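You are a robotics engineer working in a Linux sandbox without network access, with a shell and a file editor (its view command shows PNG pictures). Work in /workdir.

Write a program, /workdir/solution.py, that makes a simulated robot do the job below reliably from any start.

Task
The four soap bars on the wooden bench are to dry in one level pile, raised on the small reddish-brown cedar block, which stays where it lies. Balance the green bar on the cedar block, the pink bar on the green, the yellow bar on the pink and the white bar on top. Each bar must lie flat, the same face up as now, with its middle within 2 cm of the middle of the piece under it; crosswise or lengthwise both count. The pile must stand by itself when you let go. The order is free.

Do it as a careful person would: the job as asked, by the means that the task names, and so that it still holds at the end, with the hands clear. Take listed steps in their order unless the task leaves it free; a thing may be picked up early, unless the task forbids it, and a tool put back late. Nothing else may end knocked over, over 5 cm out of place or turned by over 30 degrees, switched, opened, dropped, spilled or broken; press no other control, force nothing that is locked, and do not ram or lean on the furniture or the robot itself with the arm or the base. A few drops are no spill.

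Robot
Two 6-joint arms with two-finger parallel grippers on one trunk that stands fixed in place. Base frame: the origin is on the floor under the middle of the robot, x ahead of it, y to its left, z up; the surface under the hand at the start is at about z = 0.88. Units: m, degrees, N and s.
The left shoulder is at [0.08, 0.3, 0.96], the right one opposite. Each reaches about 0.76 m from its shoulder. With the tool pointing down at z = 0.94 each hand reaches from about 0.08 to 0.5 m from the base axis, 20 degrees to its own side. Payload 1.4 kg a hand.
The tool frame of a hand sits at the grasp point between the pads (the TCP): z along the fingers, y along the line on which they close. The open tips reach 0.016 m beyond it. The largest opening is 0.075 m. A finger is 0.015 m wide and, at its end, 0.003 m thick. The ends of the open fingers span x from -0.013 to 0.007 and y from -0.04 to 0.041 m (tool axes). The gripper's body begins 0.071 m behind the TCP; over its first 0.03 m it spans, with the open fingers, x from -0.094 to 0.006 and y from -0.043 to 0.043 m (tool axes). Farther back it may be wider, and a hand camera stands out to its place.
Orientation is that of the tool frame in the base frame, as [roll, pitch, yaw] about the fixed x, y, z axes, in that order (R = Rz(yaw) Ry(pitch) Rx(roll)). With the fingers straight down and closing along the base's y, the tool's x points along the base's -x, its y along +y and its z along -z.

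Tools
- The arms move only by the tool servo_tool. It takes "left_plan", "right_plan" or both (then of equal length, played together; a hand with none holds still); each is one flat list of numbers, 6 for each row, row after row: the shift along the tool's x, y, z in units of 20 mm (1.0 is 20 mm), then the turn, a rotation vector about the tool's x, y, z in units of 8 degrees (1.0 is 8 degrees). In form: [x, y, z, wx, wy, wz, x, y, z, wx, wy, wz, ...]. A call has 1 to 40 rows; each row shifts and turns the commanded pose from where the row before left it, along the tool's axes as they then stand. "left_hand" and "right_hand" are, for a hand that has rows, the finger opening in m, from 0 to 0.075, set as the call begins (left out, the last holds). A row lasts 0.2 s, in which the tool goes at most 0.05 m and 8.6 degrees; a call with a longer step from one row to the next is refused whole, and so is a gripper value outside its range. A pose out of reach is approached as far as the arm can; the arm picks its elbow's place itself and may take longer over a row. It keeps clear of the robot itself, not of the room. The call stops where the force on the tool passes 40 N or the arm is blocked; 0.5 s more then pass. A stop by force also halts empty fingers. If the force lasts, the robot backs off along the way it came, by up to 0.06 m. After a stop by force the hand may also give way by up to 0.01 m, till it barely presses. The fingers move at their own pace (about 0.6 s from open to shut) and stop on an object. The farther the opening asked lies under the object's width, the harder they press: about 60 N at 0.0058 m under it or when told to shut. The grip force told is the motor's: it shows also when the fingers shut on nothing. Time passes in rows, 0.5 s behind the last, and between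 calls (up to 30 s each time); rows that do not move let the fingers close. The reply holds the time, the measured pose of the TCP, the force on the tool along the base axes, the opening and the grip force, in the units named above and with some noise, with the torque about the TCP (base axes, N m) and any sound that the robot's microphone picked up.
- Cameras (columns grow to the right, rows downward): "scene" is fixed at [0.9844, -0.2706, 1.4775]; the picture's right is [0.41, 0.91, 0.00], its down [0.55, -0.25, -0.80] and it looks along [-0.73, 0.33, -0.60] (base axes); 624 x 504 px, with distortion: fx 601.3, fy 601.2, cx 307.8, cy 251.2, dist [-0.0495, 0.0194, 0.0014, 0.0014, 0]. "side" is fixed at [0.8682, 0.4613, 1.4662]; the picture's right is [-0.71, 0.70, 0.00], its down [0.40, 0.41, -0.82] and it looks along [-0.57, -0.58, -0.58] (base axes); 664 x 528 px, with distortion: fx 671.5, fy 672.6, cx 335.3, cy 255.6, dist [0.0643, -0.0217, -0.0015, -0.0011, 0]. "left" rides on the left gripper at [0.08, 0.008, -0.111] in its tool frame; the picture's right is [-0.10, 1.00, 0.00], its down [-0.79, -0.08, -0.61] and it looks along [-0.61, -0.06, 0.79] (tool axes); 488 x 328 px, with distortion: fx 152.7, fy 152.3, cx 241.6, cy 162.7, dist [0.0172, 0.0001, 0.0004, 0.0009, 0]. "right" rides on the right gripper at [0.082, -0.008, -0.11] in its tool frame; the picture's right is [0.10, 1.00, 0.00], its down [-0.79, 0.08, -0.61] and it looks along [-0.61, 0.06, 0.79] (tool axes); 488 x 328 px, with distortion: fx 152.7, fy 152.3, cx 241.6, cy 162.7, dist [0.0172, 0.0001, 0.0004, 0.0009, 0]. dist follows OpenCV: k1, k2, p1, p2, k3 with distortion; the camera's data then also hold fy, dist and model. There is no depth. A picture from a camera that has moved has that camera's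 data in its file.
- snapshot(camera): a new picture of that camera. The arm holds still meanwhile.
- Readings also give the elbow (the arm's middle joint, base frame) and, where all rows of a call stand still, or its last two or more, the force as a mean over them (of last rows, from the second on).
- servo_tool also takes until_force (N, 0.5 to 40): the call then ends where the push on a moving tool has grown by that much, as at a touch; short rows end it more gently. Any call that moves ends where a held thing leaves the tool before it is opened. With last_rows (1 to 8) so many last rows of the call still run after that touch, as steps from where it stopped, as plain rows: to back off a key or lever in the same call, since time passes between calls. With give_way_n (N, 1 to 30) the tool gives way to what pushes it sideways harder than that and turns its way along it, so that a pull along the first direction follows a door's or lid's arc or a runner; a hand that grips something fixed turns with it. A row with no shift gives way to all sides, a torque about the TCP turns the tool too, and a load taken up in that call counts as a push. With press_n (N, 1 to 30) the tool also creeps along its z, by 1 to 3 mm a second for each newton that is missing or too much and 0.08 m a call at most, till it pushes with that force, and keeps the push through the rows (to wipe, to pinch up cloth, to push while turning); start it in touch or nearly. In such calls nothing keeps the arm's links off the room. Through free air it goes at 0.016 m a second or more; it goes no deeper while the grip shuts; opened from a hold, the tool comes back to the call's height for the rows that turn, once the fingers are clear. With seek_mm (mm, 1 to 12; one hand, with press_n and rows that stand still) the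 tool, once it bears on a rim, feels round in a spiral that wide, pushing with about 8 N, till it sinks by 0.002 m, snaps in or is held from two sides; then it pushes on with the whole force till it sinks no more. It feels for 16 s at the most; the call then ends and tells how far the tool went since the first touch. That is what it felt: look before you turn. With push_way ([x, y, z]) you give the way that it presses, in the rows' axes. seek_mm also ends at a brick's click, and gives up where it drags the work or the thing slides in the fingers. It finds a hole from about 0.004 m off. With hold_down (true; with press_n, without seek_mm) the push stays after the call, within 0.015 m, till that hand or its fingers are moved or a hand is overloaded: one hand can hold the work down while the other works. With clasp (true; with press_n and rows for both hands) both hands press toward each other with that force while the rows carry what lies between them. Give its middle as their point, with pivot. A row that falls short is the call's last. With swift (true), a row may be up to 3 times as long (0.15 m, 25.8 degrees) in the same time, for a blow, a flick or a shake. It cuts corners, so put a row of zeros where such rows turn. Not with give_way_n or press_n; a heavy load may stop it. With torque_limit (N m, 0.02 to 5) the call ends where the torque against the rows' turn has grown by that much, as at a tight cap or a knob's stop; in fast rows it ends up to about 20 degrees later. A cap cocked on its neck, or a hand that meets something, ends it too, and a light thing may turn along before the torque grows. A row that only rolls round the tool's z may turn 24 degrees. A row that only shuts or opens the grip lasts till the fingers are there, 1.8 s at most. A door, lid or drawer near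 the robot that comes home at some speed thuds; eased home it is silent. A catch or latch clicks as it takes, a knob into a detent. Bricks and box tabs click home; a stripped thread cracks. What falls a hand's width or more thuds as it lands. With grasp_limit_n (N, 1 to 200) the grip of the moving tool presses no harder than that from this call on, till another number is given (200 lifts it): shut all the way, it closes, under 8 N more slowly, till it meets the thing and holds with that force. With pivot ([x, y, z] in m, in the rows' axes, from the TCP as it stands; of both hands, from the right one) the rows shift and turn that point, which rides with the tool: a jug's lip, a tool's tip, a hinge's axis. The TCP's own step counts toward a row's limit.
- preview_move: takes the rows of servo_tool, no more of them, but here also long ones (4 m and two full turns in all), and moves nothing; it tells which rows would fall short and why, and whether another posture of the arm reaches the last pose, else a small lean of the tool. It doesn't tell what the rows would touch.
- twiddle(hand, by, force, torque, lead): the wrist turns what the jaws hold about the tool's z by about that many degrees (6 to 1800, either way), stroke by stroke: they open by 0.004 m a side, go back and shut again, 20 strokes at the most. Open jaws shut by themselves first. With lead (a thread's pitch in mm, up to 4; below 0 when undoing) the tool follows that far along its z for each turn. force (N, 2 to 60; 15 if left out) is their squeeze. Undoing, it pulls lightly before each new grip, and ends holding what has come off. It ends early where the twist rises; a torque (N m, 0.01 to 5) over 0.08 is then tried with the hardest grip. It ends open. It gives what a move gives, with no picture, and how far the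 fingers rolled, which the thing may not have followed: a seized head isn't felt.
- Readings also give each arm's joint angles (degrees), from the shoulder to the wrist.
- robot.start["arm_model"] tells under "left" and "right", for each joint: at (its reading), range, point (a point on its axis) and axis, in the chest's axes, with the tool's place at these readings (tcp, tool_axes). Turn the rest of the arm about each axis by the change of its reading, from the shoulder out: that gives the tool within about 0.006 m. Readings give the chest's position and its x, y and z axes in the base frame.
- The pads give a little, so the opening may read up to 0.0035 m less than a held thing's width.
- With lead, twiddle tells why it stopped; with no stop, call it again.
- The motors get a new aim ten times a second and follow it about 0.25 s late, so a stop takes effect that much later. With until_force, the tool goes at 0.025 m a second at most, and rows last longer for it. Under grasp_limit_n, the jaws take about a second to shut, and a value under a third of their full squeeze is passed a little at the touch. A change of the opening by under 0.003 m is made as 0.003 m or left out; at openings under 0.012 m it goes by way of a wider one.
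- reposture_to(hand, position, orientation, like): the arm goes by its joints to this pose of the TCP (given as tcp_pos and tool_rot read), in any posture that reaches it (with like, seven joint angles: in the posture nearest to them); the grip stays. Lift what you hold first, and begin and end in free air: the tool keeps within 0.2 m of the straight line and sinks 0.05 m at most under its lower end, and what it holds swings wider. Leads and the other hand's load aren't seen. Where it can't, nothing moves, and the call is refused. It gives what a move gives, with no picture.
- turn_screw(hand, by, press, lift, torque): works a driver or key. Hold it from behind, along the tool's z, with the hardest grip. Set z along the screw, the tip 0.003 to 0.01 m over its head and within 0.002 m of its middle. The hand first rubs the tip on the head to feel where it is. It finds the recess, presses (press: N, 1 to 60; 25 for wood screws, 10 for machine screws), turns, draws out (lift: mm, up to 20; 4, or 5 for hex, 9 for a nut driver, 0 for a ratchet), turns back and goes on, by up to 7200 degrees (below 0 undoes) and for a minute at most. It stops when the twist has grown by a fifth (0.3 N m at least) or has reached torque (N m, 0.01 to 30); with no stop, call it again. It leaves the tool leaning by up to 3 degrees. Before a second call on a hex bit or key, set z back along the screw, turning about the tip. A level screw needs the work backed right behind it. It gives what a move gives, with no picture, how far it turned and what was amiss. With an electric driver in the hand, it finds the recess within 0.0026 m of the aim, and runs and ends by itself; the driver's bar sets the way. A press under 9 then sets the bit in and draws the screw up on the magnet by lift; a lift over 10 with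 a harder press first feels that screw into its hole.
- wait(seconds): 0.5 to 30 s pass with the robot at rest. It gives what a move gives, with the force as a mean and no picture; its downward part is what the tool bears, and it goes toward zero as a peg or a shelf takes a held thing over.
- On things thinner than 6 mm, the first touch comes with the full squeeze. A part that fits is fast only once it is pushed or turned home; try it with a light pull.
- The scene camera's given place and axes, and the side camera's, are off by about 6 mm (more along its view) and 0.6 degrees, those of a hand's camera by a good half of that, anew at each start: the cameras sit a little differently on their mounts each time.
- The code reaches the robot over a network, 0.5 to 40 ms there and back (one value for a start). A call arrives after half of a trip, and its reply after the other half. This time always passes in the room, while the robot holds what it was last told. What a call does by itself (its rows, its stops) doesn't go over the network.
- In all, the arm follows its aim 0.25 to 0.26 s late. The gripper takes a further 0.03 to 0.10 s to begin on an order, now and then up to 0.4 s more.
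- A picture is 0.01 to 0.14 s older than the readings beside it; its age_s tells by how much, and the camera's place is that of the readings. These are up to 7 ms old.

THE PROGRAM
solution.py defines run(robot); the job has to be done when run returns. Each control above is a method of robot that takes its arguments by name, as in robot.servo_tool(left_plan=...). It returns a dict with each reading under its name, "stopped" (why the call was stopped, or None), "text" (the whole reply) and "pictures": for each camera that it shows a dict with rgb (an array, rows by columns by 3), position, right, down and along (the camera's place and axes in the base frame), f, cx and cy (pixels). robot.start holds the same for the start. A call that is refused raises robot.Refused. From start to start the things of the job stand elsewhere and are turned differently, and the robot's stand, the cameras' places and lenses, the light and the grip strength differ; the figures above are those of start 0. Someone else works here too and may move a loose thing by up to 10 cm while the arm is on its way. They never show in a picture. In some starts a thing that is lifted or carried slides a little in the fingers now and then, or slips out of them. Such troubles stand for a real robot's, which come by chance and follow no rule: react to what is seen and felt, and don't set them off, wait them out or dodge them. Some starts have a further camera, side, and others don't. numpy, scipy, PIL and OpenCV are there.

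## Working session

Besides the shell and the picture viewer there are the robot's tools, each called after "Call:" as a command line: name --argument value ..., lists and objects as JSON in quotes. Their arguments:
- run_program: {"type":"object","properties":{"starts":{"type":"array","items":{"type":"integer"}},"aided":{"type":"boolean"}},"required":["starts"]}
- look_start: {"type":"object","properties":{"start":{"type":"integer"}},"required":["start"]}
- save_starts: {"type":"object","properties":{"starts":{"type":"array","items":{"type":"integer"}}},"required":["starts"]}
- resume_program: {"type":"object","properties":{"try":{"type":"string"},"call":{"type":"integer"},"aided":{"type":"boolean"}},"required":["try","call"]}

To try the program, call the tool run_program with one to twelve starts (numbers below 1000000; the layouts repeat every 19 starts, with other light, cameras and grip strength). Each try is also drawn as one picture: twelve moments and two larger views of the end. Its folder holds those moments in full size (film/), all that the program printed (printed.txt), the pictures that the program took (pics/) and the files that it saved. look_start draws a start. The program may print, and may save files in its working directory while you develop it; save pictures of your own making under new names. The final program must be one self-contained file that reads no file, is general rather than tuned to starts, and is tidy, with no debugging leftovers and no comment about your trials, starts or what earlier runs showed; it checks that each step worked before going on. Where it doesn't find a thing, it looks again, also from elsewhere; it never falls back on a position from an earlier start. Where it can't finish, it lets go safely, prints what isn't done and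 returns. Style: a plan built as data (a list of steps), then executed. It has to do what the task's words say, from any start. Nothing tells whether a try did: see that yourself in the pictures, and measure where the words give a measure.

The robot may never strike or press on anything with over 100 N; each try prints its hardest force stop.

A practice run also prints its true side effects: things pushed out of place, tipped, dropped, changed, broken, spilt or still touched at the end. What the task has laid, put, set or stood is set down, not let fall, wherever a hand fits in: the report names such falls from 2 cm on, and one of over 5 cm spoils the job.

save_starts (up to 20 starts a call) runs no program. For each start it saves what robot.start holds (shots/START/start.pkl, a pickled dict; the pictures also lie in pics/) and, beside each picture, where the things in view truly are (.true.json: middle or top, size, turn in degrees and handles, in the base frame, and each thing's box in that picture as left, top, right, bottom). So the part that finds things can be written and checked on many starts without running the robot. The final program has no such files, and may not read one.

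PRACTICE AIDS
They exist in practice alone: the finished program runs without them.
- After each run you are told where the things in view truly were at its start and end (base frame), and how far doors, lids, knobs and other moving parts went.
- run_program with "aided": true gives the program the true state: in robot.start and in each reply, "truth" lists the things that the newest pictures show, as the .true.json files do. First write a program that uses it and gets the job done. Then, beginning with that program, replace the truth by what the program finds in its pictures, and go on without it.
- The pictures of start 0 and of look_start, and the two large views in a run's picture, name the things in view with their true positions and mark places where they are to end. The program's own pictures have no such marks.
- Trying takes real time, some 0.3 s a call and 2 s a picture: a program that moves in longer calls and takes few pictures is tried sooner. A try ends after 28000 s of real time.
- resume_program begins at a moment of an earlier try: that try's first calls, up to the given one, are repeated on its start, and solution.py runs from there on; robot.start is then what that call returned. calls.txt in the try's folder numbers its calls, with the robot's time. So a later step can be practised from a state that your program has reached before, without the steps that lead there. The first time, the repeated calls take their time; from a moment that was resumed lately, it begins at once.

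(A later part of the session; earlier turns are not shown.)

View /workdir/m.png

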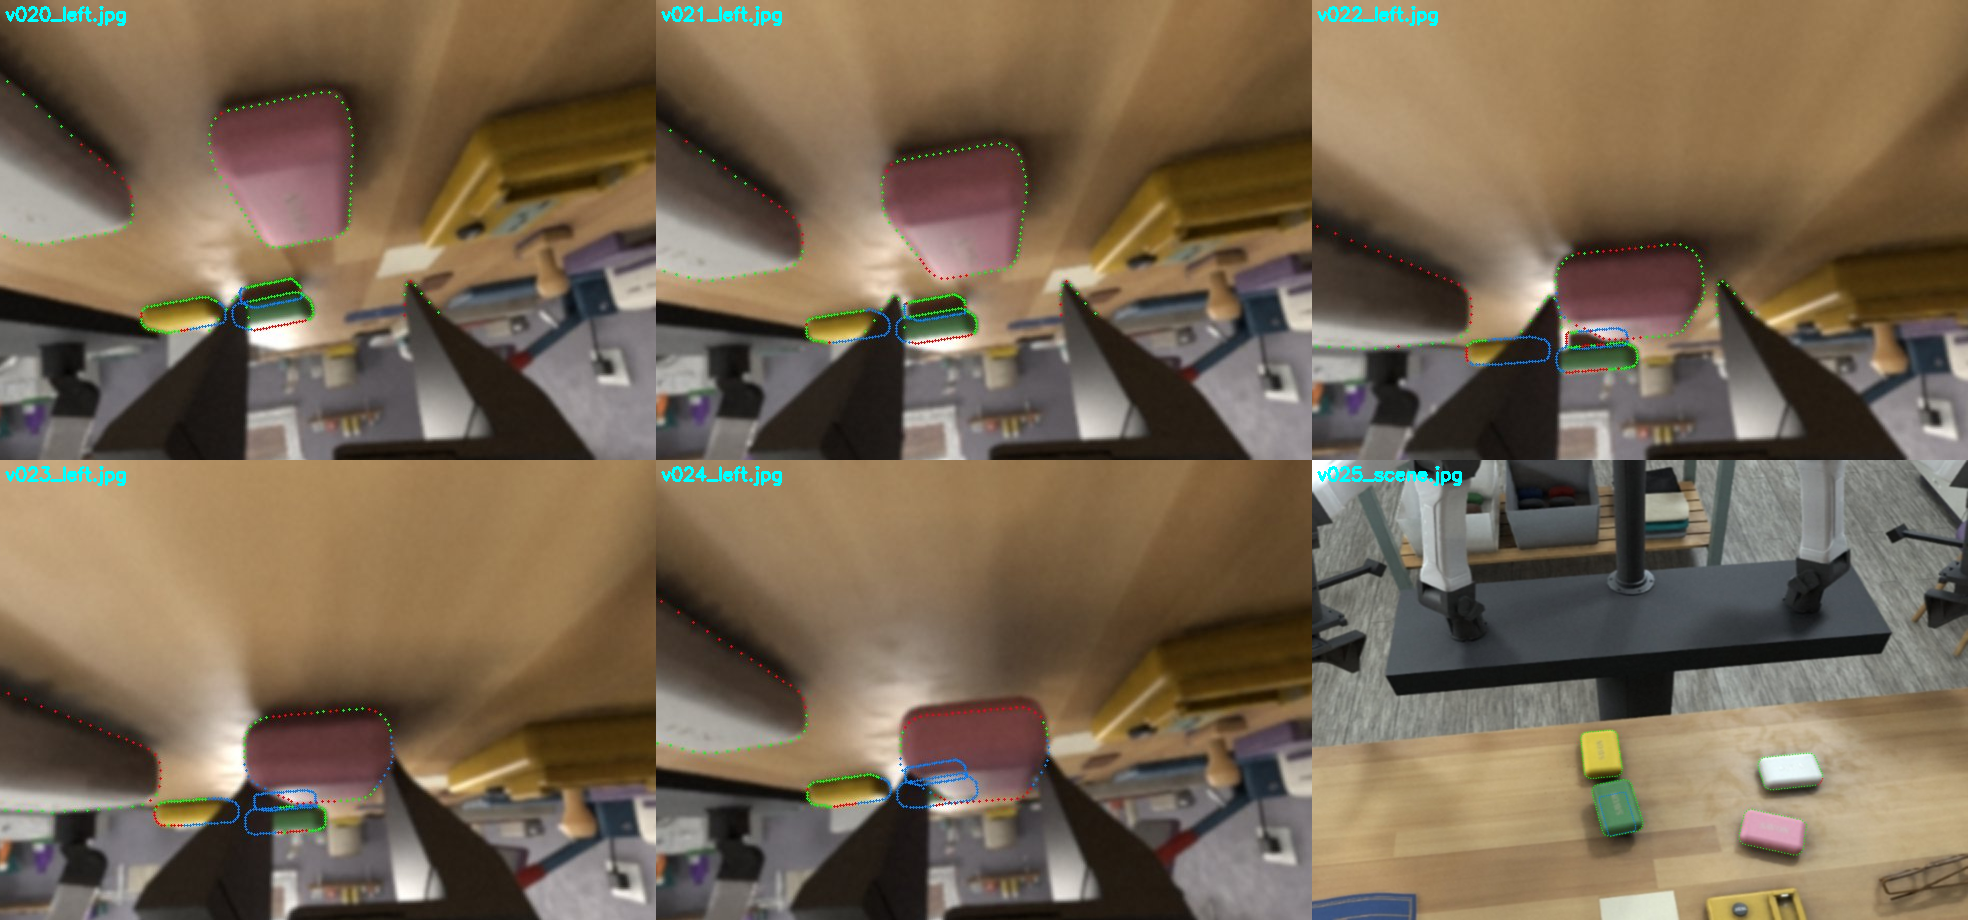

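Call:
run_program --starts '[7,8,9,10,11,12,13,14,15,16,17,18]'

```text
start 7: the program ran to its end; ended at 207 s after 144 calls; force stops 0; side effects: none; picture: runs/011_start7/film.png
truly, at the start (base frame, m): soap bar middle [0.626, -0.142, 0.893], turned -180.0 degrees; cedar block middle [0.446, -0.057, 0.888], turned -156.0 degrees; soap bar middle [0.496, 0.248, 0.893], turned 90.0 degrees; soap bar middle [0.46, -0.235, 0.893], turned -180.0 degrees; soap bar middle [0.591, 0.098, 0.893], turned 90.0 degrees; folded glasses middle [0.707, 0.28, 0.901], turned -80.0 degrees; denim pocket middle [0.714, -0.417, 0.881], its own corners [[0.787, -0.496, 0.881], [0.791, -0.349, 0.881], [0.644, -0.341, 0.883], [0.64, -0.488, 0.881]], 100% lying open; rechargeable battery middle [0.737, 0.404, 0.901], turned -90.0 degrees; bobbin winder power switch middle [0.689, 0.525, 0.897], turned to -0.0 degrees (shut 0.0, open 50.0); rechargeable battery middle [0.737, 0.42, 0.901], turned -90.0 degrees
truly, at the end (base frame, m): soap bar middle [0.448, -0.056, 0.909], turned -156.0 degrees; cedar block middle [0.446, -0.057, 0.888], turned -156.0 degrees; soap bar middle [0.447, -0.057, 0.935], turned 113.0 degrees; soap bar middle [0.446, -0.057, 0.961], turned -156.0 degrees; soap bar middle [0.446, -0.056, 0.987], turned 114.0 degrees
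truly, parts that move: bobbin winder power switch turns from 0 (shut) to 50 (open) degrees: -0 at the start, -0 to -0 on the way, -0 at the end; battery tester test button slides from 0 (shut) to 3 (open) mm: -0 at the start, -0 to -0 on the way, -0 at the end; eyelet press lever turns from 0 (shut) to 28 (open) degrees: -0 at the start, -0 to -0 on the way, -0 at the end; bobbin winder spindle turns from 0 (shut) to 360 (open) degrees: -0 at the start, -0 to -0 on the way, -0 at the end
The four bars stand on the block.

start 8: the program ran to its end; ended at 214 s after 146 calls; force stops 0; side effects: none; picture: runs/011_start8/film.png
truly, at the start (base frame, m): soap bar middle [0.583, -0.192, 0.893], turned -180.0 degrees; cedar block middle [0.522, 0.071, 0.888], turned -80.0 degrees; soap bar middle [0.62, 0.141, 0.893], turned 90.0 degrees; soap bar middle [0.452, -0.236, 0.893], turned -180.0 degrees; soap bar middle [0.474, -0.087, 0.893], turned 90.0 degrees; folded glasses middle [0.707, 0.23, 0.901], turned -80.0 degrees; bobbin winder power switch middle [0.689, 0.475, 0.897], turned to -0.0 degrees (shut 0.0, open 50.0); rechargeable battery middle [0.737, 0.354, 0.901], turned -90.0 degrees; laundry card middle [0.707, -0.125, 0.88], turned -90.0 degrees; rechargeable battery middle [0.737, 0.37, 0.901], turned -90.0 degrees; denim pocket middle [0.714, -0.467, 0.881], its own corners [[0.787, -0.546, 0.881], [0.791, -0.399, 0.881], [0.644, -0.391, 0.883], [0.64, -0.538, 0.881]], 100% lying open
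truly, at the end (base frame, m): soap bar middle [0.524, 0.07, 0.909], turned -170.0 degrees; cedar block middle [0.522, 0.071, 0.888], turned -80.0 degrees; soap bar middle [0.524, 0.07, 0.935], turned -170.0 degrees; soap bar middle [0.523, 0.07, 0.961], turned -169.0 degrees; soap bar middle [0.524, 0.072, 0.987], turned 10.0 degrees
truly, parts that move: bobbin winder power switch turns from 0 (shut) to 50 (open) degrees: -0 at the start, -0 to -0 on the way, -0 at the end; battery tester test button slides from 0 (shut) to 3 (open) mm: -0 at the start, -0 to -0 on the way, -0 at the end; button drawer slides from 0 (shut) to 520 (open) mm: 0 at the start, 0 to 0 on the way, 0 at the end; bobbin winder spindle turns from 0 (shut) to 360 (open) degrees: -0 at the start, -0 to -0 on the way, -0 at the end; eyelet press lever turns from 0 (shut) to 28 (open) degrees: -0 at the start, -0 to -0 on the way, -0 at the end; label printer print button slides from 0 (shut) to 3 (open) mm: -0 at the start, -0 to -0 on the way, -0 at the end; battery drawer slides from 0 (shut) to 520 (open) mm: 0 at the start, 0 to 0 on the way, 0 at the end
The four bars stand on the block.

start 9: the program ran to its end; ended at 215 s after 163 calls; force stops 0; side effects: none; picture: runs/011_start9/film.png
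truly, at the start (base frame, m): soap bar middle [0.556, -0.054, 0.893], turned -180.0 degrees; cedar block middle [0.553, 0.024, 0.888], turned -101.0 degrees; soap bar middle [0.542, 0.236, 0.893], turned 90.0 degrees; soap bar middle [0.355, -0.128, 0.893], turned -180.0 degrees; soap bar middle [0.396, 0.06, 0.893], turned 90.0 degrees; folded glasses middle [0.657, 0.28, 0.901], turned -80.0 degrees; denim pocket middle [0.664, -0.417, 0.881], its own corners [[0.737, -0.496, 0.881], [0.741, -0.349, 0.881], [0.594, -0.341, 0.883], [0.59, -0.488, 0.881]], 100% lying open; rechargeable battery middle [0.687, 0.404, 0.901], turned -90.0 degrees; rechargeable battery middle [0.687, 0.42, 0.901], turned -90.0 degrees; bobbin winder power switch middle [0.639, 0.525, 0.897], turned to -0.0 degrees (shut 0.0, open 50.0); laundry card middle [0.657, -0.075, 0.88], turned -90.0 degrees; leather tab middle [0.717, -0.2, 0.882], turned -85.0 degrees; bobbin winder middle [0.687, 0.471, 0.922], turned -90.0 degrees; thread spool middle [0.699, 0.455, 0.942], turned 90.0 degrees; iron-on patch middle [0.652, -0.57, 0.881], turned -82.0 degrees; battery drawer middle [0.715, -0.245, 0.723], slid to 0.0 (shut 0.0, open 0.52)
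truly, at the end (base frame, m): soap bar middle [0.553, 0.024, 0.909], turned 169.0 degrees; cedar block middle [0.553, 0.024, 0.888], turned -100.0 degrees; soap bar middle [0.553, 0.024, 0.935], turned 169.0 degrees; soap bar middle [0.555, 0.024, 0.961], turned 170.0 degrees; soap bar middle [0.553, 0.023, 0.987], turned 171.0 degrees; bobbin winder power switch middle [0.639, 0.525, 0.897], turned to -0.0 degrees (shut 0.0, open 50.0); denim pocket middle [0.664, -0.417, 0.881], its own corners [[0.737, -0.496, 0.881], [0.741, -0.349, 0.881], [0.594, -0.341, 0.883], [0.59, -0.488, 0.881]], 100% lying open
truly, parts that move: bobbin winder power switch turns from 0 (shut) to 50 (open) degrees: -0 at the start, -0 to -0 on the way, -0 at the end; battery drawer slides from 0 (shut) to 520 (open) mm: 0 at the start, 0 to 0 on the way, 0 at the end; battery tester test button slides from 0 (shut) to 3 (open) mm: -0 at the start, -0 to -0 on the way, -0 at the end; button drawer slides from 0 (shut) to 520 (open) mm: 0 at the start, 0 to 0 on the way, 0 at the end; sewing machine power switch turns from 0 (shut) to 50 (open) degrees: -0 at the start, -0 to -0 on the way, -0 at the end; ultrasonic cleaner start button slides from 0 (shut) to 3 (open) mm: -0 at the start, -0 to -0 on the way, -0 at the end
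Setback: the left arm was stopped: stopped in row 6 (left hand): the held thing left the tool; the commanded pose is now the measured one.
The four bars stand on the block.

start 10: the program ran to its end; ended at 226 s after 155 calls; force stops 0; side effects: none; picture: runs/011_start10/film.png
truly, at the start (base frame, m): soap bar middle [0.535, -0.12, 0.893], turned -180.0 degrees; cedar block middle [0.547, -0.041, 0.888], turned -26.0 degrees; soap bar middle [0.568, 0.228, 0.893], turned 90.0 degrees; soap bar middle [0.435, -0.063, 0.893], turned -180.0 degrees; soap bar middle [0.494, 0.049, 0.893], turned 90.0 degrees; folded glasses middle [0.657, 0.28, 0.901], turned -80.0 degrees; denim pocket middle [0.664, -0.417, 0.881], its own corners [[0.737, -0.496, 0.881], [0.741, -0.349, 0.881], [0.594, -0.341, 0.883], [0.59, -0.488, 0.881]], 100% lying open; rechargeable battery middle [0.687, 0.404, 0.901], turned -90.0 degrees; rechargeable battery middle [0.687, 0.42, 0.901], turned -90.0 degrees; bobbin winder power switch middle [0.639, 0.525, 0.897], turned to -0.0 degrees (shut 0.0, open 50.0); laundry card middle [0.657, -0.075, 0.88], turned -90.0 degrees; leather tab middle [0.717, -0.2, 0.882], turned -85.0 degrees; bobbin winder middle [0.687, 0.471, 0.922], turned -90.0 degrees; thread spool middle [0.699, 0.455, 0.942], turned 90.0 degrees; iron-on patch middle [0.652, -0.57, 0.881], turned -82.0 degrees; battery tester test button middle [0.669, 0.04, 0.903], slid to -0.0 (shut 0.0, open 0.003)
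truly, at the end (base frame, m): soap bar middle [0.546, -0.04, 0.909], turned -116.0 degrees; cedar block middle [0.547, -0.041, 0.888], turned -26.0 degrees; soap bar middle [0.548, -0.041, 0.935], turned 154.0 degrees; soap bar middle [0.548, -0.04, 0.961], turned -116.0 degrees; soap bar middle [0.55, -0.042, 0.987], turned 154.0 degrees; bobbin winder power switch middle [0.639, 0.525, 0.897], turned to -0.0 degrees (shut 0.0, open 50.0); denim pocket middle [0.664, -0.417, 0.881], its own corners [[0.737, -0.496, 0.881], [0.741, -0.349, 0.881], [0.594, -0.341, 0.883], [0.59, -0.488, 0.881]], 100% lying open; iron-on patch middle [0.652, -0.57, 0.881], turned -82.0 degrees; folded glasses middle [0.657, 0.28, 0.901], turned -80.0 degrees; rechargeable battery middle [0.687, 0.42, 0.901], turned -90.0 degrees
truly, parts that move: bobbin winder power switch turns from 0 (shut) to 50 (open) degrees: -0 at the start, -0 to -0 on the way, -0 at the end; battery tester test button slides from 0 (shut) to 3 (open) mm: -0 at the start, -0 to -0 on the way, -0 at the end; bobbin winder spindle turns from 0 (shut) to 360 (open) degrees: -0 at the start, -0 to -0 on the way, -0 at the end; sewing machine power switch turns from 0 (shut) to 50 (open) degrees: -0 at the start, -0 to -0 on the way, -0 at the end; eyelet press lever turns from 0 (shut) to 28 (open) degrees: -0 at the start, -0 to -0 on the way, -0 at the end; ultrasonic cleaner start button slides from 0 (shut) to 3 (open) mm: -0 at the start, -0 to -0 on the way, -0 at the end; label printer print button slides from 0 (shut) to 3 (open) mm: -0 at the start, -0 to -0 on the way, -0 at the end
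The four bars stand on the block.

start 11: the program ran to its end; ended at 178 s after 119 calls; force stops 0; side effects: none; picture: runs/011_start11/film.png
truly, at the start (base frame, m): soap bar middle [0.621, -0.178, 0.893], turned -180.0 degrees; cedar block middle [0.589, 0.019, 0.888], turned 135.0 degrees; soap bar middle [0.51, 0.169, 0.893], turned 90.0 degrees; soap bar middle [0.416, -0.192, 0.893], turned -180.0 degrees; soap bar middle [0.462, 0.072, 0.893], turned 90.0 degrees; folded glasses middle [0.707, 0.28, 0.901], turned -80.0 degrees; denim pocket middle [0.714, -0.417, 0.881], its own corners [[0.787, -0.496, 0.881], [0.791, -0.349, 0.881], [0.644, -0.341, 0.883], [0.64, -0.488, 0.881]], 100% lying open; rechargeable battery middle [0.737, 0.404, 0.901], turned -90.0 degrees; bobbin winder power switch middle [0.689, 0.525, 0.897], turned to -0.0 degrees (shut 0.0, open 50.0); rechargeable battery middle [0.737, 0.42, 0.901], turned -90.0 degrees
truly, at the end (base frame, m): soap bar middle [0.592, 0.019, 0.909], turned -135.0 degrees; cedar block middle [0.589, 0.019, 0.888], turned 135.0 degrees; soap bar middle [0.591, 0.019, 0.935], turned 136.0 degrees; soap bar middle [0.589, 0.023, 0.961], turned -135.0 degrees; soap bar middle [0.589, 0.02, 0.987], turned 136.0 degrees
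truly, parts that move: bobbin winder power switch turns from 0 (shut) to 50 (open) degrees: -0 at the start, -0 to -0 on the way, -0 at the end; battery tester test button slides from 0 (shut) to 3 (open) mm: -0 at the start, -0 to -0 on the way, -0 at the end; eyelet press lever turns from 0 (shut) to 28 (open) degrees: -0 at the start, -0 to -0 on the way, -0 at the end; ultrasonic cleaner start button slides from 0 (shut) to 3 (open) mm: -0 at the start, -0 to -0 on the way, -0 at the end; battery drawer slides from 0 (shut) to 520 (open) mm: 0 at the start, 0 to 0 on the way, 0 at the end; button drawer slides from 0 (shut) to 520 (open) mm: 0 at the start, 0 to 0 on the way, 0 at the end
The four bars stand on the block.

start 12: the program ran to its end; ended at 585 s after 320 calls; force stops 0; side effects: none; picture: runs/011_start12/film.png
truly, at the start (base frame, m): soap bar middle [0.494, -0.209, 0.893], turned -180.0 degrees; cedar block middle [0.568, -0.007, 0.888], turned 124.0 degrees; soap bar middle [0.591, 0.116, 0.893], turned 90.0 degrees; soap bar middle [0.401, -0.007, 0.893], turned -180.0 degrees; soap bar middle [0.472, 0.147, 0.893], turned 90.0 degrees; folded glasses middle [0.657, 0.28, 0.901], turned -80.0 degrees; denim pocket middle [0.664, -0.417, 0.881], its own corners [[0.737, -0.496, 0.881], [0.741, -0.349, 0.881], [0.594, -0.341, 0.883], [0.59, -0.488, 0.881]], 100% lying open; rechargeable battery middle [0.687, 0.404, 0.901], turned -90.0 degrees; rechargeable battery middle [0.687, 0.42, 0.901], turned -90.0 degrees; bobbin winder power switch middle [0.639, 0.525, 0.897], turned to -0.0 degrees (shut 0.0, open 50.0); laundry card middle [0.657, -0.075, 0.88], turned -90.0 degrees; leather tab middle [0.717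, -0.2, 0.882], turned -85.0 degrees; bobbin winder middle [0.687, 0.471, 0.922], turned -90.0 degrees; thread spool middle [0.699, 0.455, 0.942], turned 90.0 degrees; iron-on patch middle [0.652, -0.57, 0.881], turned -82.0 degrees; bobbin winder spindle middle [0.692, 0.52, 0.924], turned to -0.0 degrees (shut 0.0, open 360.0)
truly, at the end (base frame, m): soap bar middle [0.568, -0.006, 0.909], turned -146.0 degrees; cedar block middle [0.568, -0.007, 0.888], turned 124.0 degrees; soap bar middle [0.569, -0.008, 0.935], turned 124.0 degrees; soap bar middle [0.568, -0.009, 0.961], turned -146.0 degrees; soap bar middle [0.475, 0.144, 0.893], turned 91.0 degrees; bobbin winder power switch middle [0.639, 0.525, 0.897], turned to -0.0 degrees (shut 0.0, open 50.0); denim pocket middle [0.664, -0.417, 0.881], its own corners [[0.737, -0.496, 0.881], [0.741, -0.349, 0.881], [0.594, -0.341, 0.883], [0.59, -0.488, 0.881]], 100% lying open; iron-on patch middle [0.652, -0.57, 0.881], turned -82.0 degrees
truly, parts that move: bobbin winder power switch turns from 0 (shut) to 50 (open) degrees: -0 at the start, -0 to -0 on the way, -0 at the end; bobbin winder spindle turns from 0 (shut) to 360 (open) degrees: -0 at the start, -0 to -0 on the way, -0 at the end; battery tester test button slides from 0 (shut) to 3 (open) mm: -0 at the start, -0 to -0 on the way, -0 at the end; ultrasonic cleaner start button slides from 0 (shut) to 3 (open) mm: -0 at the start, -0 to -0 on the way, -0 at the end; eyelet press lever turns from 0 (shut) to 28 (open) degrees: -0 at the start, -0 to -0 on the way, -0 at the end; battery drawer slides from 0 (shut) to 520 (open) mm: 0 at the start, 0 to 0 on the way, 0 at the end; button drawer slides from 0 (shut) to 520 (open) mm: 0 at the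 start, 0 to 0 on the way, 0 at the end
Setback: the pile is not as it was.
Setback: the hand did not get round the yellow bar.
Setback: the hand did not get round the yellow bar.
Setback: the hand did not get round the yellow bar.
Setback: the hand did not get round the yellow bar.
Setback: the hand did not get round the yellow bar.
Setback: the hand did not get round the yellow bar.
Setback: the hand did not get round the yellow bar.
Setback: the hand did not get round the yellow bar.
Setback: the hand did not get round the yellow bar.
Setback: the hand did not get round the yellow bar.
Setback: the hand did not get round the yellow bar.
Setback: the hand did not get round the yellow bar.
Setback: the hand did not get round the yellow bar.
Setback: the hand did not get round the yellow bar.
Setback: the hand did not get round the yellow bar.
Not on the pile: yellow, white.

start 13: the program ran to its end; ended at 257 s after 192 calls; force stops 0; side effects: none; picture: runs/011_start13/film.png
truly, at the start (base frame, m): soap bar middle [0.49, -0.266, 0.893], turned -180.0 degrees; cedar block middle [0.454, 0.042, 0.888], turned 31.0 degrees; soap bar middle [0.598, 0.145, 0.893], turned 90.0 degrees; soap bar middle [0.471, -0.074, 0.893], turned -180.0 degrees; soap bar middle [0.428, 0.175, 0.893], turned 90.0 degrees; folded glasses middle [0.657, 0.28, 0.901], turned -80.0 degrees; denim pocket middle [0.664, -0.417, 0.881], its own corners [[0.737, -0.496, 0.881], [0.741, -0.349, 0.881], [0.594, -0.341, 0.883], [0.59, -0.488, 0.881]], 100% lying open; rechargeable battery middle [0.687, 0.404, 0.901], turned -90.0 degrees; rechargeable battery middle [0.687, 0.42, 0.901], turned -90.0 degrees; bobbin winder power switch middle [0.639,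 0.525, 0.897], turned to -0.0 degrees (shut 0.0, open 50.0); laundry card middle [0.657, -0.075, 0.88], turned -90.0 degrees; leather tab middle [0.717, -0.2, 0.882], turned -85.0 degrees; bobbin winder middle [0.687, 0.471, 0.922], turned -90.0 degrees; thread spool middle [0.699, 0.455, 0.942], turned 90.0 degrees; iron-on patch middle [0.652, -0.57, 0.881], turned -82.0 degrees; battery drawer middle [0.715, -0.245, 0.723], slid to 0.0 (shut 0.0, open 0.52)
truly, at the end (base frame, m): soap bar middle [0.456, 0.042, 0.909], turned -149.0 degrees; cedar block middle [0.454, 0.042, 0.888], turned 31.0 degrees; soap bar middle [0.456, 0.041, 0.935], turned 121.0 degrees; soap bar middle [0.455, 0.043, 0.961], turned -149.0 degrees; soap bar middle [0.457, 0.042, 0.987], turned 121.0 degrees; bobbin winder power switch middle [0.639, 0.525, 0.897], turned to -0.0 degrees (shut 0.0, open 50.0); denim pocket middle [0.664, -0.417, 0.881], its own corners [[0.737, -0.496, 0.881], [0.741, -0.349, 0.881], [0.594, -0.341, 0.883], [0.59, -0.488, 0.881]], 100% lying open
truly, parts that move: bobbin winder power switch turns from 0 (shut) to 50 (open) degrees: -0 at the start, -0 to -0 on the way, -0 at the end; battery drawer slides from 0 (shut) to 520 (open) mm: 0 at the start, 0 to 0 on the way, 0 at the end; battery tester test button slides from 0 (shut) to 3 (open) mm: -0 at the start, -0 to -0 on the way, -0 at the end; button drawer slides from 0 (shut) to 520 (open) mm: 0 at the start, 0 to 0 on the way, 0 at the end; ultrasonic cleaner start button slides from 0 (shut) to 3 (open) mm: -0 at the start, -0 to -0 on the way, -0 at the end; eyelet press lever turns from 0 (shut) to 28 (open) degrees: -0 at the start, -0 to -0 on the way, -0 at the end
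Setback: the left arm was stopped: stopped in row 5 (left hand): the held thing left the tool; the commanded pose is now the measured one.
The four bars stand on the block.

start 14: the program ran to its end; ended at 172 s after 121 calls; force stops 0; side effects: none; picture: runs/011_start14/film.png
truly, at the start (base frame, m): soap bar middle [0.6, -0.16, 0.893], turned -180.0 degrees; cedar block middle [0.554, -0.03, 0.888], turned 168.0 degrees; soap bar middle [0.474, 0.151, 0.893], turned 90.0 degrees; soap bar middle [0.479, -0.211, 0.893], turned -180.0 degrees; soap bar middle [0.444, 0.019, 0.893], turned 90.0 degrees; folded glasses middle [0.657, 0.28, 0.901], turned -80.0 degrees; denim pocket middle [0.664, -0.417, 0.881], its own corners [[0.737, -0.496, 0.881], [0.741, -0.349, 0.881], [0.594, -0.341, 0.883], [0.59, -0.488, 0.881]], 100% lying open; rechargeable battery middle [0.687, 0.404, 0.901], turned -90.0 degrees; rechargeable battery middle [0.687, 0.42, 0.901], turned -90.0 degrees; bobbin winder power switch middle [0.639, 0.525, 0.897], turned to -0.0 degrees (shut 0.0, open 50.0); laundry card middle [0.657, -0.075, 0.88], turned -90.0 degrees; leather tab middle [0.717, -0.2, 0.882], turned -85.0 degrees; bobbin winder middle [0.687, 0.471, 0.922], turned -90.0 degrees; thread spool middle [0.699, 0.455, 0.942], turned 90.0 degrees; iron-on patch middle [0.652, -0.57, 0.881], turned -82.0 degrees; battery tester test button middle [0.669, 0.04, 0.903], slid to -0.0 (shut 0.0, open 0.003)
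truly, at the end (base frame, m): soap bar middle [0.555, -0.031, 0.909], turned 168.0 degrees; cedar block middle [0.554, -0.03, 0.888], turned 168.0 degrees; soap bar middle [0.556, -0.032, 0.935], turned 167.0 degrees; soap bar middle [0.555, -0.031, 0.961], turned 167.0 degrees; soap bar middle [0.555, -0.032, 0.987], turned 167.0 degrees; bobbin winder power switch middle [0.639, 0.525, 0.897], turned to -0.0 degrees (shut 0.0, open 50.0); denim pocket middle [0.664, -0.417, 0.881], its own corners [[0.737, -0.496, 0.881], [0.741, -0.349, 0.881], [0.594, -0.341, 0.883], [0.59, -0.488, 0.881]], 100% lying open; iron-on patch middle [0.652, -0.57, 0.881], turned -82.0 degrees
truly, parts that move: bobbin winder power switch turns from 0 (shut) to 50 (open) degrees: -0 at the start, -0 to -0 on the way, -0 at the end; battery tester test button slides from 0 (shut) to 3 (open) mm: -0 at the start, -0 to -0 on the way, -0 at the end; eyelet press lever turns from 0 (shut) to 28 (open) degrees: -0 at the start, -0 to -0 on the way, -0 at the end; ultrasonic cleaner start button slides from 0 (shut) to 3 (open) mm: -0 at the start, -0 to -0 on the way, -0 at the end; bobbin winder spindle turns from 0 (shut) to 360 (open) degrees: -0 at the start, -0 to -0 on the way, -0 at the end
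The four bars stand on the block.

start 15: the program ran to its end; ended at 175 s after 142 calls; force stops 0; side effects: none; picture: runs/011_start15/film.png
truly, at the start (base frame, m): soap bar middle [0.528, -0.165, 0.893], turned -180.0 degrees; cedar block middle [0.586, 0.095, 0.888], turned 63.0 degrees; soap bar middle [0.471, 0.071, 0.893], turned 90.0 degrees; soap bar middle [0.517, -0.086, 0.893], turned -180.0 degrees; soap bar middle [0.47, 0.197, 0.893], turned 90.0 degrees; folded glasses middle [0.657, 0.28, 0.901], turned -80.0 degrees; denim pocket middle [0.664, -0.417, 0.881], its own corners [[0.737, -0.496, 0.881], [0.741, -0.349, 0.881], [0.594, -0.341, 0.883], [0.59, -0.488, 0.881]], 100% lying open; rechargeable battery middle [0.687, 0.404, 0.901], turned -90.0 degrees; rechargeable battery middle [0.687, 0.42, 0.901], turned -90.0 degrees; bobbin winder power switch middle [0.639, 0.525, 0.897], turned to -0.0 degrees (shut 0.0, open 50.0); laundry card middle [0.657, -0.075, 0.88], turned -90.0 degrees; bobbin winder middle [0.687, 0.471, 0.922], turned -90.0 degrees; leather tab middle [0.717, -0.2, 0.882], turned -85.0 degrees; thread spool middle [0.699, 0.455, 0.942], turned 90.0 degrees; iron-on patch middle [0.652, -0.57, 0.881], turned -82.0 degrees; bobbin winder spindle middle [0.692, 0.52, 0.924], turned to -0.0 degrees (shut 0.0, open 360.0)
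truly, at the end (base frame, m): soap bar middle [0.587, 0.095, 0.909], turned 153.0 degrees; cedar block middle [0.586, 0.095, 0.888], turned 63.0 degrees; soap bar middle [0.589, 0.094, 0.935], turned 154.0 degrees; soap bar middle [0.589, 0.094, 0.961], turned 153.0 degrees; soap bar middle [0.587, 0.093, 0.987], turned 153.0 degrees; bobbin winder power switch middle [0.639, 0.525, 0.897], turned to -0.0 degrees (shut 0.0, open 50.0); folded glasses middle [0.657, 0.28, 0.901], turned -80.0 degrees; denim pocket middle [0.664, -0.417, 0.881], its own corners [[0.737, -0.496, 0.881], [0.741, -0.349, 0.881], [0.594, -0.341, 0.883], [0.59, -0.488, 0.881]], 100% lying open
truly, parts that move: bobbin winder power switch turns from 0 (shut) to 50 (open) degrees: -0 at the start, -0 to -0 on the way, -0 at the end; bobbin winder spindle turns from 0 (shut) to 360 (open) degrees: -0 at the start, -0 to -0 on the way, -0 at the end; battery tester test button slides from 0 (shut) to 3 (open) mm: -0 at the start, -0 to -0 on the way, -0 at the end; eyelet press lever turns from 0 (shut) to 28 (open) degrees: -0 at the start, -0 to -0 on the way, -0 at the end; ultrasonic cleaner start button slides from 0 (shut) to 3 (open) mm: -0 at the start, -0 to -0 on the way, -0 at the end
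The four bars stand on the block.

start 16: the program ran to its end; ended at 381 s after 275 calls; force stops 0; side effects: none; picture: runs/011_start16/film.png
truly, at the start (base frame, m): soap bar middle [0.564, -0.097, 0.893], turned -180.0 degrees; cedar block middle [0.602, 0.029, 0.888], turned -85.0 degrees; soap bar middle [0.512, 0.088, 0.893], turned 90.0 degrees; soap bar middle [0.371, -0.175, 0.893], turned -180.0 degrees; soap bar middle [0.401, 0.245, 0.893], turned 90.0 degrees; folded glasses middle [0.657, 0.28, 0.901], turned -80.0 degrees; denim pocket middle [0.664, -0.417, 0.881], its own corners [[0.737, -0.496, 0.881], [0.741, -0.349, 0.881], [0.594, -0.341, 0.883], [0.59, -0.488, 0.881]], 100% lying open; rechargeable battery middle [0.687, 0.404, 0.901], turned -90.0 degrees; rechargeable battery middle [0.687, 0.42, 0.901], turned -90.0 degrees; bobbin winder power switch middle [0.639, 0.525, 0.897], turned to -0.0 degrees (shut 0.0, open 50.0); laundry card middle [0.657, -0.075, 0.88], turned -90.0 degrees; leather tab middle [0.717, -0.2, 0.882], turned -85.0 degrees; bobbin winder middle [0.687, 0.471, 0.922], turned -90.0 degrees; thread spool middle [0.699, 0.455, 0.942], turned 90.0 degrees; iron-on patch middle [0.652, -0.57, 0.881], turned -82.0 degrees; battery drawer middle [0.715, -0.245, 0.723], slid to 0.0 (shut 0.0, open 0.52)
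truly, at the end (base frame, m): soap bar middle [0.602, 0.032, 0.91], turned -146.0 degrees; cedar block middle [0.602, 0.029, 0.888], turned -85.0 degrees; soap bar middle [0.605, 0.028, 0.936], turned 124.0 degrees; soap bar middle [0.608, 0.026, 0.962], turned 154.0 degrees; soap bar middle [0.608, 0.026, 0.989], turned 155.0 degrees; bobbin winder power switch middle [0.639, 0.525, 0.897], turned to -0.0 degrees (shut 0.0, open 50.0)
truly, parts that move: bobbin winder power switch turns from 0 (shut) to 50 (open) degrees: -0 at the start, -0 to -0 on the way, -0 at the end; battery drawer slides from 0 (shut) to 520 (open) mm: 0 at the start, 0 to 0 on the way, 0 at the end; battery tester test button slides from 0 (shut) to 3 (open) mm: -0 at the start, -0 to -0 on the way, -0 at the end; button drawer slides from 0 (shut) to 520 (open) mm: 0 at the start, 0 to 0 on the way, 0 at the end; eyelet press lever turns from 0 (shut) to 28 (open) degrees: -0 at the start, -0 to -0 on the way, -0 at the end; ultrasonic cleaner start button slides from 0 (shut) to 3 (open) mm: -0 at the start, -0 to -0 on the way, -0 at the end; bobbin winder spindle turns from 0 (shut) to 360 (open) degrees: -0 at the start, -0 to -0 on the way, -0 at the end
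Setback: the left arm was stopped: stopped in row 5 (left hand): the held thing left the tool; the commanded pose is now the measured one.
Setback: the white bar cannot be set down as it is held.
Setback: the white bar cannot be set down as it is held.
Setback: the left arm was stopped: stopped in row 6 (left hand): the held thing left the tool; the commanded pose is now the measured one.
Setback: the white bar cannot be set down as it is held.
The four bars stand on the block.

start 17: the program ran to its end; ended at 200 s after 140 calls; force stops 0; side effects: none; picture: runs/011_start17/film.png
truly, at the start (base frame, m): soap bar middle [0.581, -0.217, 0.893], turned -180.0 degrees; cedar block middle [0.473, 0.137, 0.888], turned -56.0 degrees; soap bar middle [0.518, 0.262, 0.893], turned 90.0 degrees; soap bar middle [0.416, -0.075, 0.893], turned -180.0 degrees; soap bar middle [0.595, 0.219, 0.893], turned 90.0 degrees; folded glasses middle [0.707, 0.33, 0.901], turned -80.0 degrees; denim pocket middle [0.714, -0.367, 0.881], its own corners [[0.787, -0.446, 0.881], [0.791, -0.299, 0.881], [0.644, -0.291, 0.883], [0.64, -0.438, 0.881]], 100% lying open
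truly, at the end (base frame, m): soap bar middle [0.473, 0.137, 0.909], turned -146.0 degrees; cedar block middle [0.473, 0.137, 0.888], turned -56.0 degrees; soap bar middle [0.472, 0.135, 0.935], turned -147.0 degrees; soap bar middle [0.473, 0.136, 0.961], turned 123.0 degrees; soap bar middle [0.474, 0.136, 0.987], turned 123.0 degrees
truly, parts that move: battery tester test button slides from 0 (shut) to 3 (open) mm: -0 at the start, -0 to -0 on the way, -0 at the end; bobbin winder power switch turns from 0 (shut) to 50 (open) degrees: -0 at the start, -0 to -0 on the way, -0 at the end; bobbin winder spindle turns from 0 (shut) to 360 (open) degrees: -0 at the start, -0 to -0 on the way, -0 at the end; eyelet press lever turns from 0 (shut) to 28 (open) degrees: -0 at the start, -0 to -0 on the way, -0 at the end; patch press heat dial turns from 0 (shut) to 180 (open) degrees: 0 at the start, 0 to 0 on the way, 0 at the end; battery drawer slides from 0 (shut) to 520 (open) mm: 0 at the start, 0 to 0 on the way, 0 at the end
The four bars stand on the block.

start 18: the program ran to its end; ended at 148 s after 112 calls; force stops 0; side effects: none; picture: runs/011_start18/film.png
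truly, at the start (base frame, m): soap bar middle [0.5, -0.137, 0.893], turned -180.0 degrees; cedar block middle [0.471, 0.035, 0.888], turned 54.0 degrees; soap bar middle [0.572, 0.09, 0.893], turned 90.0 degrees; soap bar middle [0.359, -0.064, 0.893], turned -180.0 degrees; soap bar middle [0.382, 0.276, 0.893], turned 90.0 degrees; folded glasses middle [0.657, 0.33, 0.901], turned -80.0 degrees; denim pocket middle [0.664, -0.367, 0.881], its own corners [[0.737, -0.446, 0.881], [0.741, -0.299, 0.881], [0.594, -0.291, 0.883], [0.59, -0.438, 0.881]], 100% lying open; iron-on patch middle [0.652, -0.52, 0.881], turned -82.0 degrees; rechargeable battery middle [0.687, 0.454, 0.901], turned -90.0 degrees; rechargeable battery middle [0.687, 0.47, 0.901], turned -90.0 degrees; battery tester test button middle [0.669, 0.09, 0.903], slid to -0.0 (shut 0.0, open 0.003); battery tester middle [0.687, 0.11, 0.896], turned -90.0 degrees; bobbin winder power switch middle [0.639, 0.575, 0.897], turned to -0.0 degrees (shut 0.0, open 50.0); leather tab middle [0.717, -0.15, 0.882], turned -85.0 degrees; thread spool middle [0.699, 0.505, 0.942], turned 90.0 degrees; bobbin winder middle [0.687, 0.521, 0.922], turned -90.0 degrees
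truly, at the end (base frame, m): soap bar middle [0.472, 0.035, 0.909], turned -126.0 degrees; cedar block middle [0.471, 0.035, 0.888], turned 54.0 degrees; soap bar middle [0.471, 0.036, 0.935], turned 144.0 degrees; soap bar middle [0.472, 0.035, 0.961], turned 144.0 degrees; soap bar middle [0.473, 0.035, 0.987], turned 144.0 degrees; iron-on patch middle [0.652, -0.52, 0.881], turned -82.0 degrees; bobbin winder power switch middle [0.639, 0.575, 0.897], turned to -0.0 degrees (shut 0.0, open 50.0); folded glasses middle [0.657, 0.33, 0.901], turned -80.0 degrees; denim pocket middle [0.664, -0.367, 0.881], its own corners [[0.737, -0.446, 0.881], [0.741, -0.299, 0.881], [0.594, -0.291, 0.883], [0.59, -0.438, 0.881]], 100% lying open
truly, parts that move: battery tester test button slides from 0 (shut) to 3 (open) mm: -0 at the start, -0 to -0 on the way, -0 at the end; bobbin winder power switch turns from 0 (shut) to 50 (open) degrees: -0 at the start, -0 to -0 on the way, -0 at the end; eyelet press lever turns from 0 (shut) to 28 (open) degrees: -0 at the start, -0 to -0 on the way, -0 at the end; battery drawer slides from 0 (shut) to 520 (open) mm: 0 at the start, 0 to 0 on the way, 0 at the end; bobbin winder spindle turns from 0 (shut) to 360 (open) degrees: -0 at the start, -0 to -0 on the way, -0 at the end
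The four bars stand on the block.
```

```bash
cd /workdir && L=runs/011_start12/log.txt; n=$(grep -n "SETBACK" $L | head -1 | cut -d: -f1); sed -n "$((n-28)),$((n+42))p" $L | cut -c1-200
```

```text
  see v055 right t=158 p0.93 y0.83 w1.00 dtool [ 0.4 -0.3 -0.1] held [564.7 -11.1 973. ] slant 1.3 inhand [-2.2  0.4 11. ]
  go r n=1 by [  0.5   0.5 -14. ] err [-1.1  0.2  1.6] qerr [  1 -43  47 -20 -31 -31] F [-9.6 -5.4 -3. ]
  see v056 right t=159 p0.89 y0.88 w1.00 dtool [ 0.4 -0.7  0.2] held [564.3 -11.1 960.7] slant 0.5 inhand [-2.2  0.5 10.9]
  jaws 0.075 -> 0.0745 0.1
  go r n=1 by [-2.6 -1.5 49.9] err [ 0.4  0.  10.2] qerr [  5 -91 -10 -30  14 -30] F [-4.  -2.2 -3.3]
  see v057 right t=163 y0.98 w1.00 dtool [-0.  -0.3 -1.3]
  see v058 scene t=163 y0.51 w0.82
  see v059 side t=163 y0.96 w0.95
  state c[564.6 -10.5 887.9]/124 g[564.9  -9.7 908.8]/34 p[565.2 -11.4 934.8]/123 y[564.7 -11.5 960.8]/-146 w[469.4 144.2 893.1]/90
  calib l off [0.7 0.2 0.2 1.8 1.2 0.7] mount [-1.5  2.9 -3.2] play [1.5 8.7 3.5 2.5 2.5 3. ] r off [ 0.2  0.4 -0.   2.3  1.9 -2. ] mount [-1.4  0.5 -2.7] play [1.5 6.8 3.5 2.5 2.5 3. ]
#112 TAKE ('white', 'left', Grip(end=180, tilt=45, lean=0, skew=0, along=0.0, opening=0.075), 'yellow')
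  go r n=29 by [-319.  -429.9  -24.9] err [ 0.6 -0.1  4.4] qerr [ 14 -71 -36   5  16  25] F [ 2.  -1.8  1.8]
  go l n=20 by [ 237.1 -296.2  -47.9] err [ 0.2  0.9 -4.2] qerr [ -3  64 -23  30 -43  21] F [-2.1  1.6  0.8]
  see v060 left t=181 w0.68 dtool [3.7 0.4 1.6]
  go l n=1 by [ -4.8  -1.  -18.1] err [-0.2 -0.4 -1.7] qerr [  1  11  28 -33  20  -1] F [-3.1  0.1  0.5]
  see v061 left t=182 w0.49 dtool [ 0.  -0.   0.2]
  go l n=1 by [ -3.3   0.9 -30.9] err [-1.1 -0.7  0.9] qerr [ -6 -26  25  -7  14 -19] F [-1.3  0.8  1.6]
  see v062 left t=185 w0.37 dtool [ 0.  -0.   0.2]
  jaws 0.0 -> 0.0515 28.5
  see v063 left t=188 w0.50 dtool [-0.   0.1 -0.2] held [468.3 143.7 894.5] slant 1.8 inhand [-0.   0.1 11. ]
  go l n=1 by [ 3.7 -0.6 41.3] err [-2.   0.9 -1.1] qerr [ -3  12 -15  73 -30  -2] F [ 1.1  0.8 -2. ]
  see v064 left t=190 w0.27 dtool [-0.2 -0.  -0.5] held [470.5 144.1 934.2] slant 5.2 inhand [ 0.2  0.2 10.9]
#124 PUT ('white', 'left', Grip(end=180, tilt=45, lean=0, skew=0, along=0.0, opening=0.075), 'yellow')
  go l n=1 by [ 0.4 -0.1 17.6] err [-0.4  0.3  1.8] qerr [  1 -49  35 -32  -6 -33] F [ 3.1 -0.2 -0.5]
  go l n=13 by [  88.4 -155.5   58.4] err [-4.1 -1.2 -6.8] qerr [-27  34  24  76   1 -11] F [-6.9  3.9 -3.6]
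  see v065 scene t=195 p0.14 y0.73 NEW-yellow[683.9  88.7 893. ] held [ 556.6  -10.2 1002.1] slant 0.6 inhand [ 0.7  0.2 10.3]
  see v066 side t=195 p0.16 y0.59 w0.88 held [ 555.2  -10.9 1002.6] slant 2.1 inhand [0.8 0.1 9.9]
  see v067 left t=195 p0.15 w0.43 dtool [ 0.6 -1.   1.7] held [ 555.3  -11.2 1003.1] slant 2.8 inhand [ 2.3 -0.  10. ]
SETBACK the pile is not as it was
  state c[564.5 -10.7 887.9]/124 g[564.9  -9.9 908.8]/34 p[565.2 -11.5 934.8]/123 y[683.7  89.1 893. ]/180 w[ 555.3  -11.2 1003.1]/123
  calib l off [ 0.7  0.6 -0.3  1.9  1.6  0.7] mount [-1.6  2.8 -3.3] play [1.5 9.1 3.5 2.5 2.5 3. ] r off [ 0.2  0.4  0.   2.3  1.9 -2.1] mount [-1.4  0.5 -2.7] play [1.5 6.8 3.5 2.5 2.5 3. ]
#129 FREE_HANDS
#129 PUT ('white', 'left', Grip(end=0, tilt=0, lean=0, skew=0, along=0.0, opening=0.075), None)
  go l n=13 by [-77.6 151.8 -66.9] err [3.  2.5 2.3] qerr [ 22  -3 -56  22 -46  57] F [ 6.9 -0.2  0. ]
  see v068 scene t=201 p0.14 y0.70 held [479.8 142.2 939.2] slant 7.0 inhand [ 2.4  0.  10.1]
  see v069 side t=201 p0.12 y0.54 w0.87 held [479.4 140.9 937.2] slant 6.9 inhand [ 2.4  0.1 10.5]
  see v070 left t=201 y0.70 w0.32 dtool [0.7 0.5 1.1] held [480.2 140.9 937.6] slant 7.5 inhand [ 2.6 -0.1 11.3]
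  go l n=1 by [ -6.7  -0.7 -30.7] err [-2.7  0.9 -6.3] qerr [15 57 52  0 24  1] F [-6.1  0.9 -2.3]
  see v071 left t=205 y0.54 w0.57 dtool [ 0.4 -0.   0.4] held [470.1 141.1 900.9] slant 1.3 inhand [ 2.5 -0.  11.4]
  go l n=1 by [ 0.3 -0.6 -9.8] err [ 1.  -1.4  0.9] qerr [-12 -22  26 -71  10 -40] F [-5.7  0.9 -2.3]
  see v072 left t=207 y0.58 w0.34 dtool [ 0.1  0.2 -0.5] NEW-yellow[672.4  91.9 893. ] held [471.4 139.4 891.6] slant 0.4 inhand [ 2.3 -0.  11.3]
  jaws 0.075 -> 0.0745 0.0
  go l n=1 by [ 4.  -0.6 49.3] err [ 3.1 -1.7  4.5] qerr [-17 -32 -33 -63  -8 -37] F [ 1.6  0.1 -0.7]
  see v073 left t=212 p0.89 y0.64 w0.70 dtool [ 0.3  0.6 -0. ] NEW-yellow[681.1  88.5 893. ]
  see v074 scene t=212 p0.14 y0.55 w0.80
  see v075 side t=212 p0.12 y0.54 w0.98
  state c[564.5 -10.7 887.9]/124 g[564.9 -10.  908.8]/34 p[565.2 -11.7 934.7]/123 y[681.7  89.1 893.1]/-180 w[472.6 140.4 893. ]/90
  calib l off [ 0.8  0.6 -0.3  1.3  1.5  0.9] mount [-1.8  2.9 -3.2] play [1.5 6.  3.5 2.5 2.5 3. ] r off [ 0.1  0.4  0.   2.3  1.8 -2.1] mount [-1.5  0.5 -2.7] play [1.5 6.8 3.5 2.5 2.5 3. ]
  go l n=1 by [-0.   0.   9.8] err [ 0.7 -0.4  3.9] qerr [ -2 -58  14 -40   4  -7] F [ 1.7  0.4 -0.6]
  go l n=20 by [-243.   303.    32.8] err [3.3 0.2 1. ] qerr [-15 -18   1 -67  43 -10] F [2.3 1.7 2.5]
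  see v076 scene t=224 p0.14 y0.64 w0.85
  see v077 side t=224 p0.12 y0.58 w0.94
PLAN yL45> yR40^ wL45^
#147 TAKE ('yellow', 'left', Grip(end=180, tilt=45, lean=0, skew=0, along=0.012, opening=0.075), None)
  go l n=31 by [ 425.1 -360.2  -47.2] err [ 0.7 -1.   0.9] qerr [ -2  36 -84  34  15   1] F [-7.4  3.6 -2.2]
  see v078 left t=234 y0.53 dtool [-4.9 -2.1  2. ]
  go l n=1 by [  4.2   2.1 -24. ] err [-0.   0.2 -0.6] qerr [  1 -14  44 -31  -4  -9] F [-8.3  1.9 -0.8]
  see v079 left t=236 y0.48 dtool [-0.8 -2.6 -0.9]
  go l n=1 by [ -1.    2.8 -31.5] err [ 6.  -2.  13.2] qerr [   5 -114   59 -201   -8  -43] F [-7.   3.7  0.5]
  see v080 left t=238 y0.22 dtool [0.1 0.1 0.5]
SETBACK the hand did not get round the yellow bar
#153 FREE_HANDS
  go l n=1 by [ 1.5 -0.6 46.2] err [-1.6  1.4 -6. ] qerr [ 9 19 45 29  7 -6] F [ 2.3 -1.5 -1. ]
  go l n=31 by [-432.4  361.8   46.4] err [0.6 0.2 1.3] qerr [  9 -45  10 -29  29  33] F [4.  0.7 1.7]
  see v081 scene t=248 p0.14 y0.71 w0.88
  see v082 side t=248 p0.12 y0.59 w0.94
PLAN yL45> yR40^ wL45^
#157 TAKE ('yellow', 'left', Grip(end=180, tilt=45, lean=0, skew=0, along=0.012, opening=0.075), None)
  go l n=31 by [ 428.7 -361.5  -47.6] err [ 0.7 -1.4  1.3] qerr [-11  14 -37  -7  -9 -19] F [-3.2  2.   0.5]
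  see v083 left t=257 y0.50 dtool [-0.2  3.2  0.8]
  go l n=1 by [ -1.1  -1.9 -23.1] err [-0.1 -0.  -0.7] qerr [  -9  -65  158 -115  -35  -16] F [ 3.2 -1.4  2.2]
```

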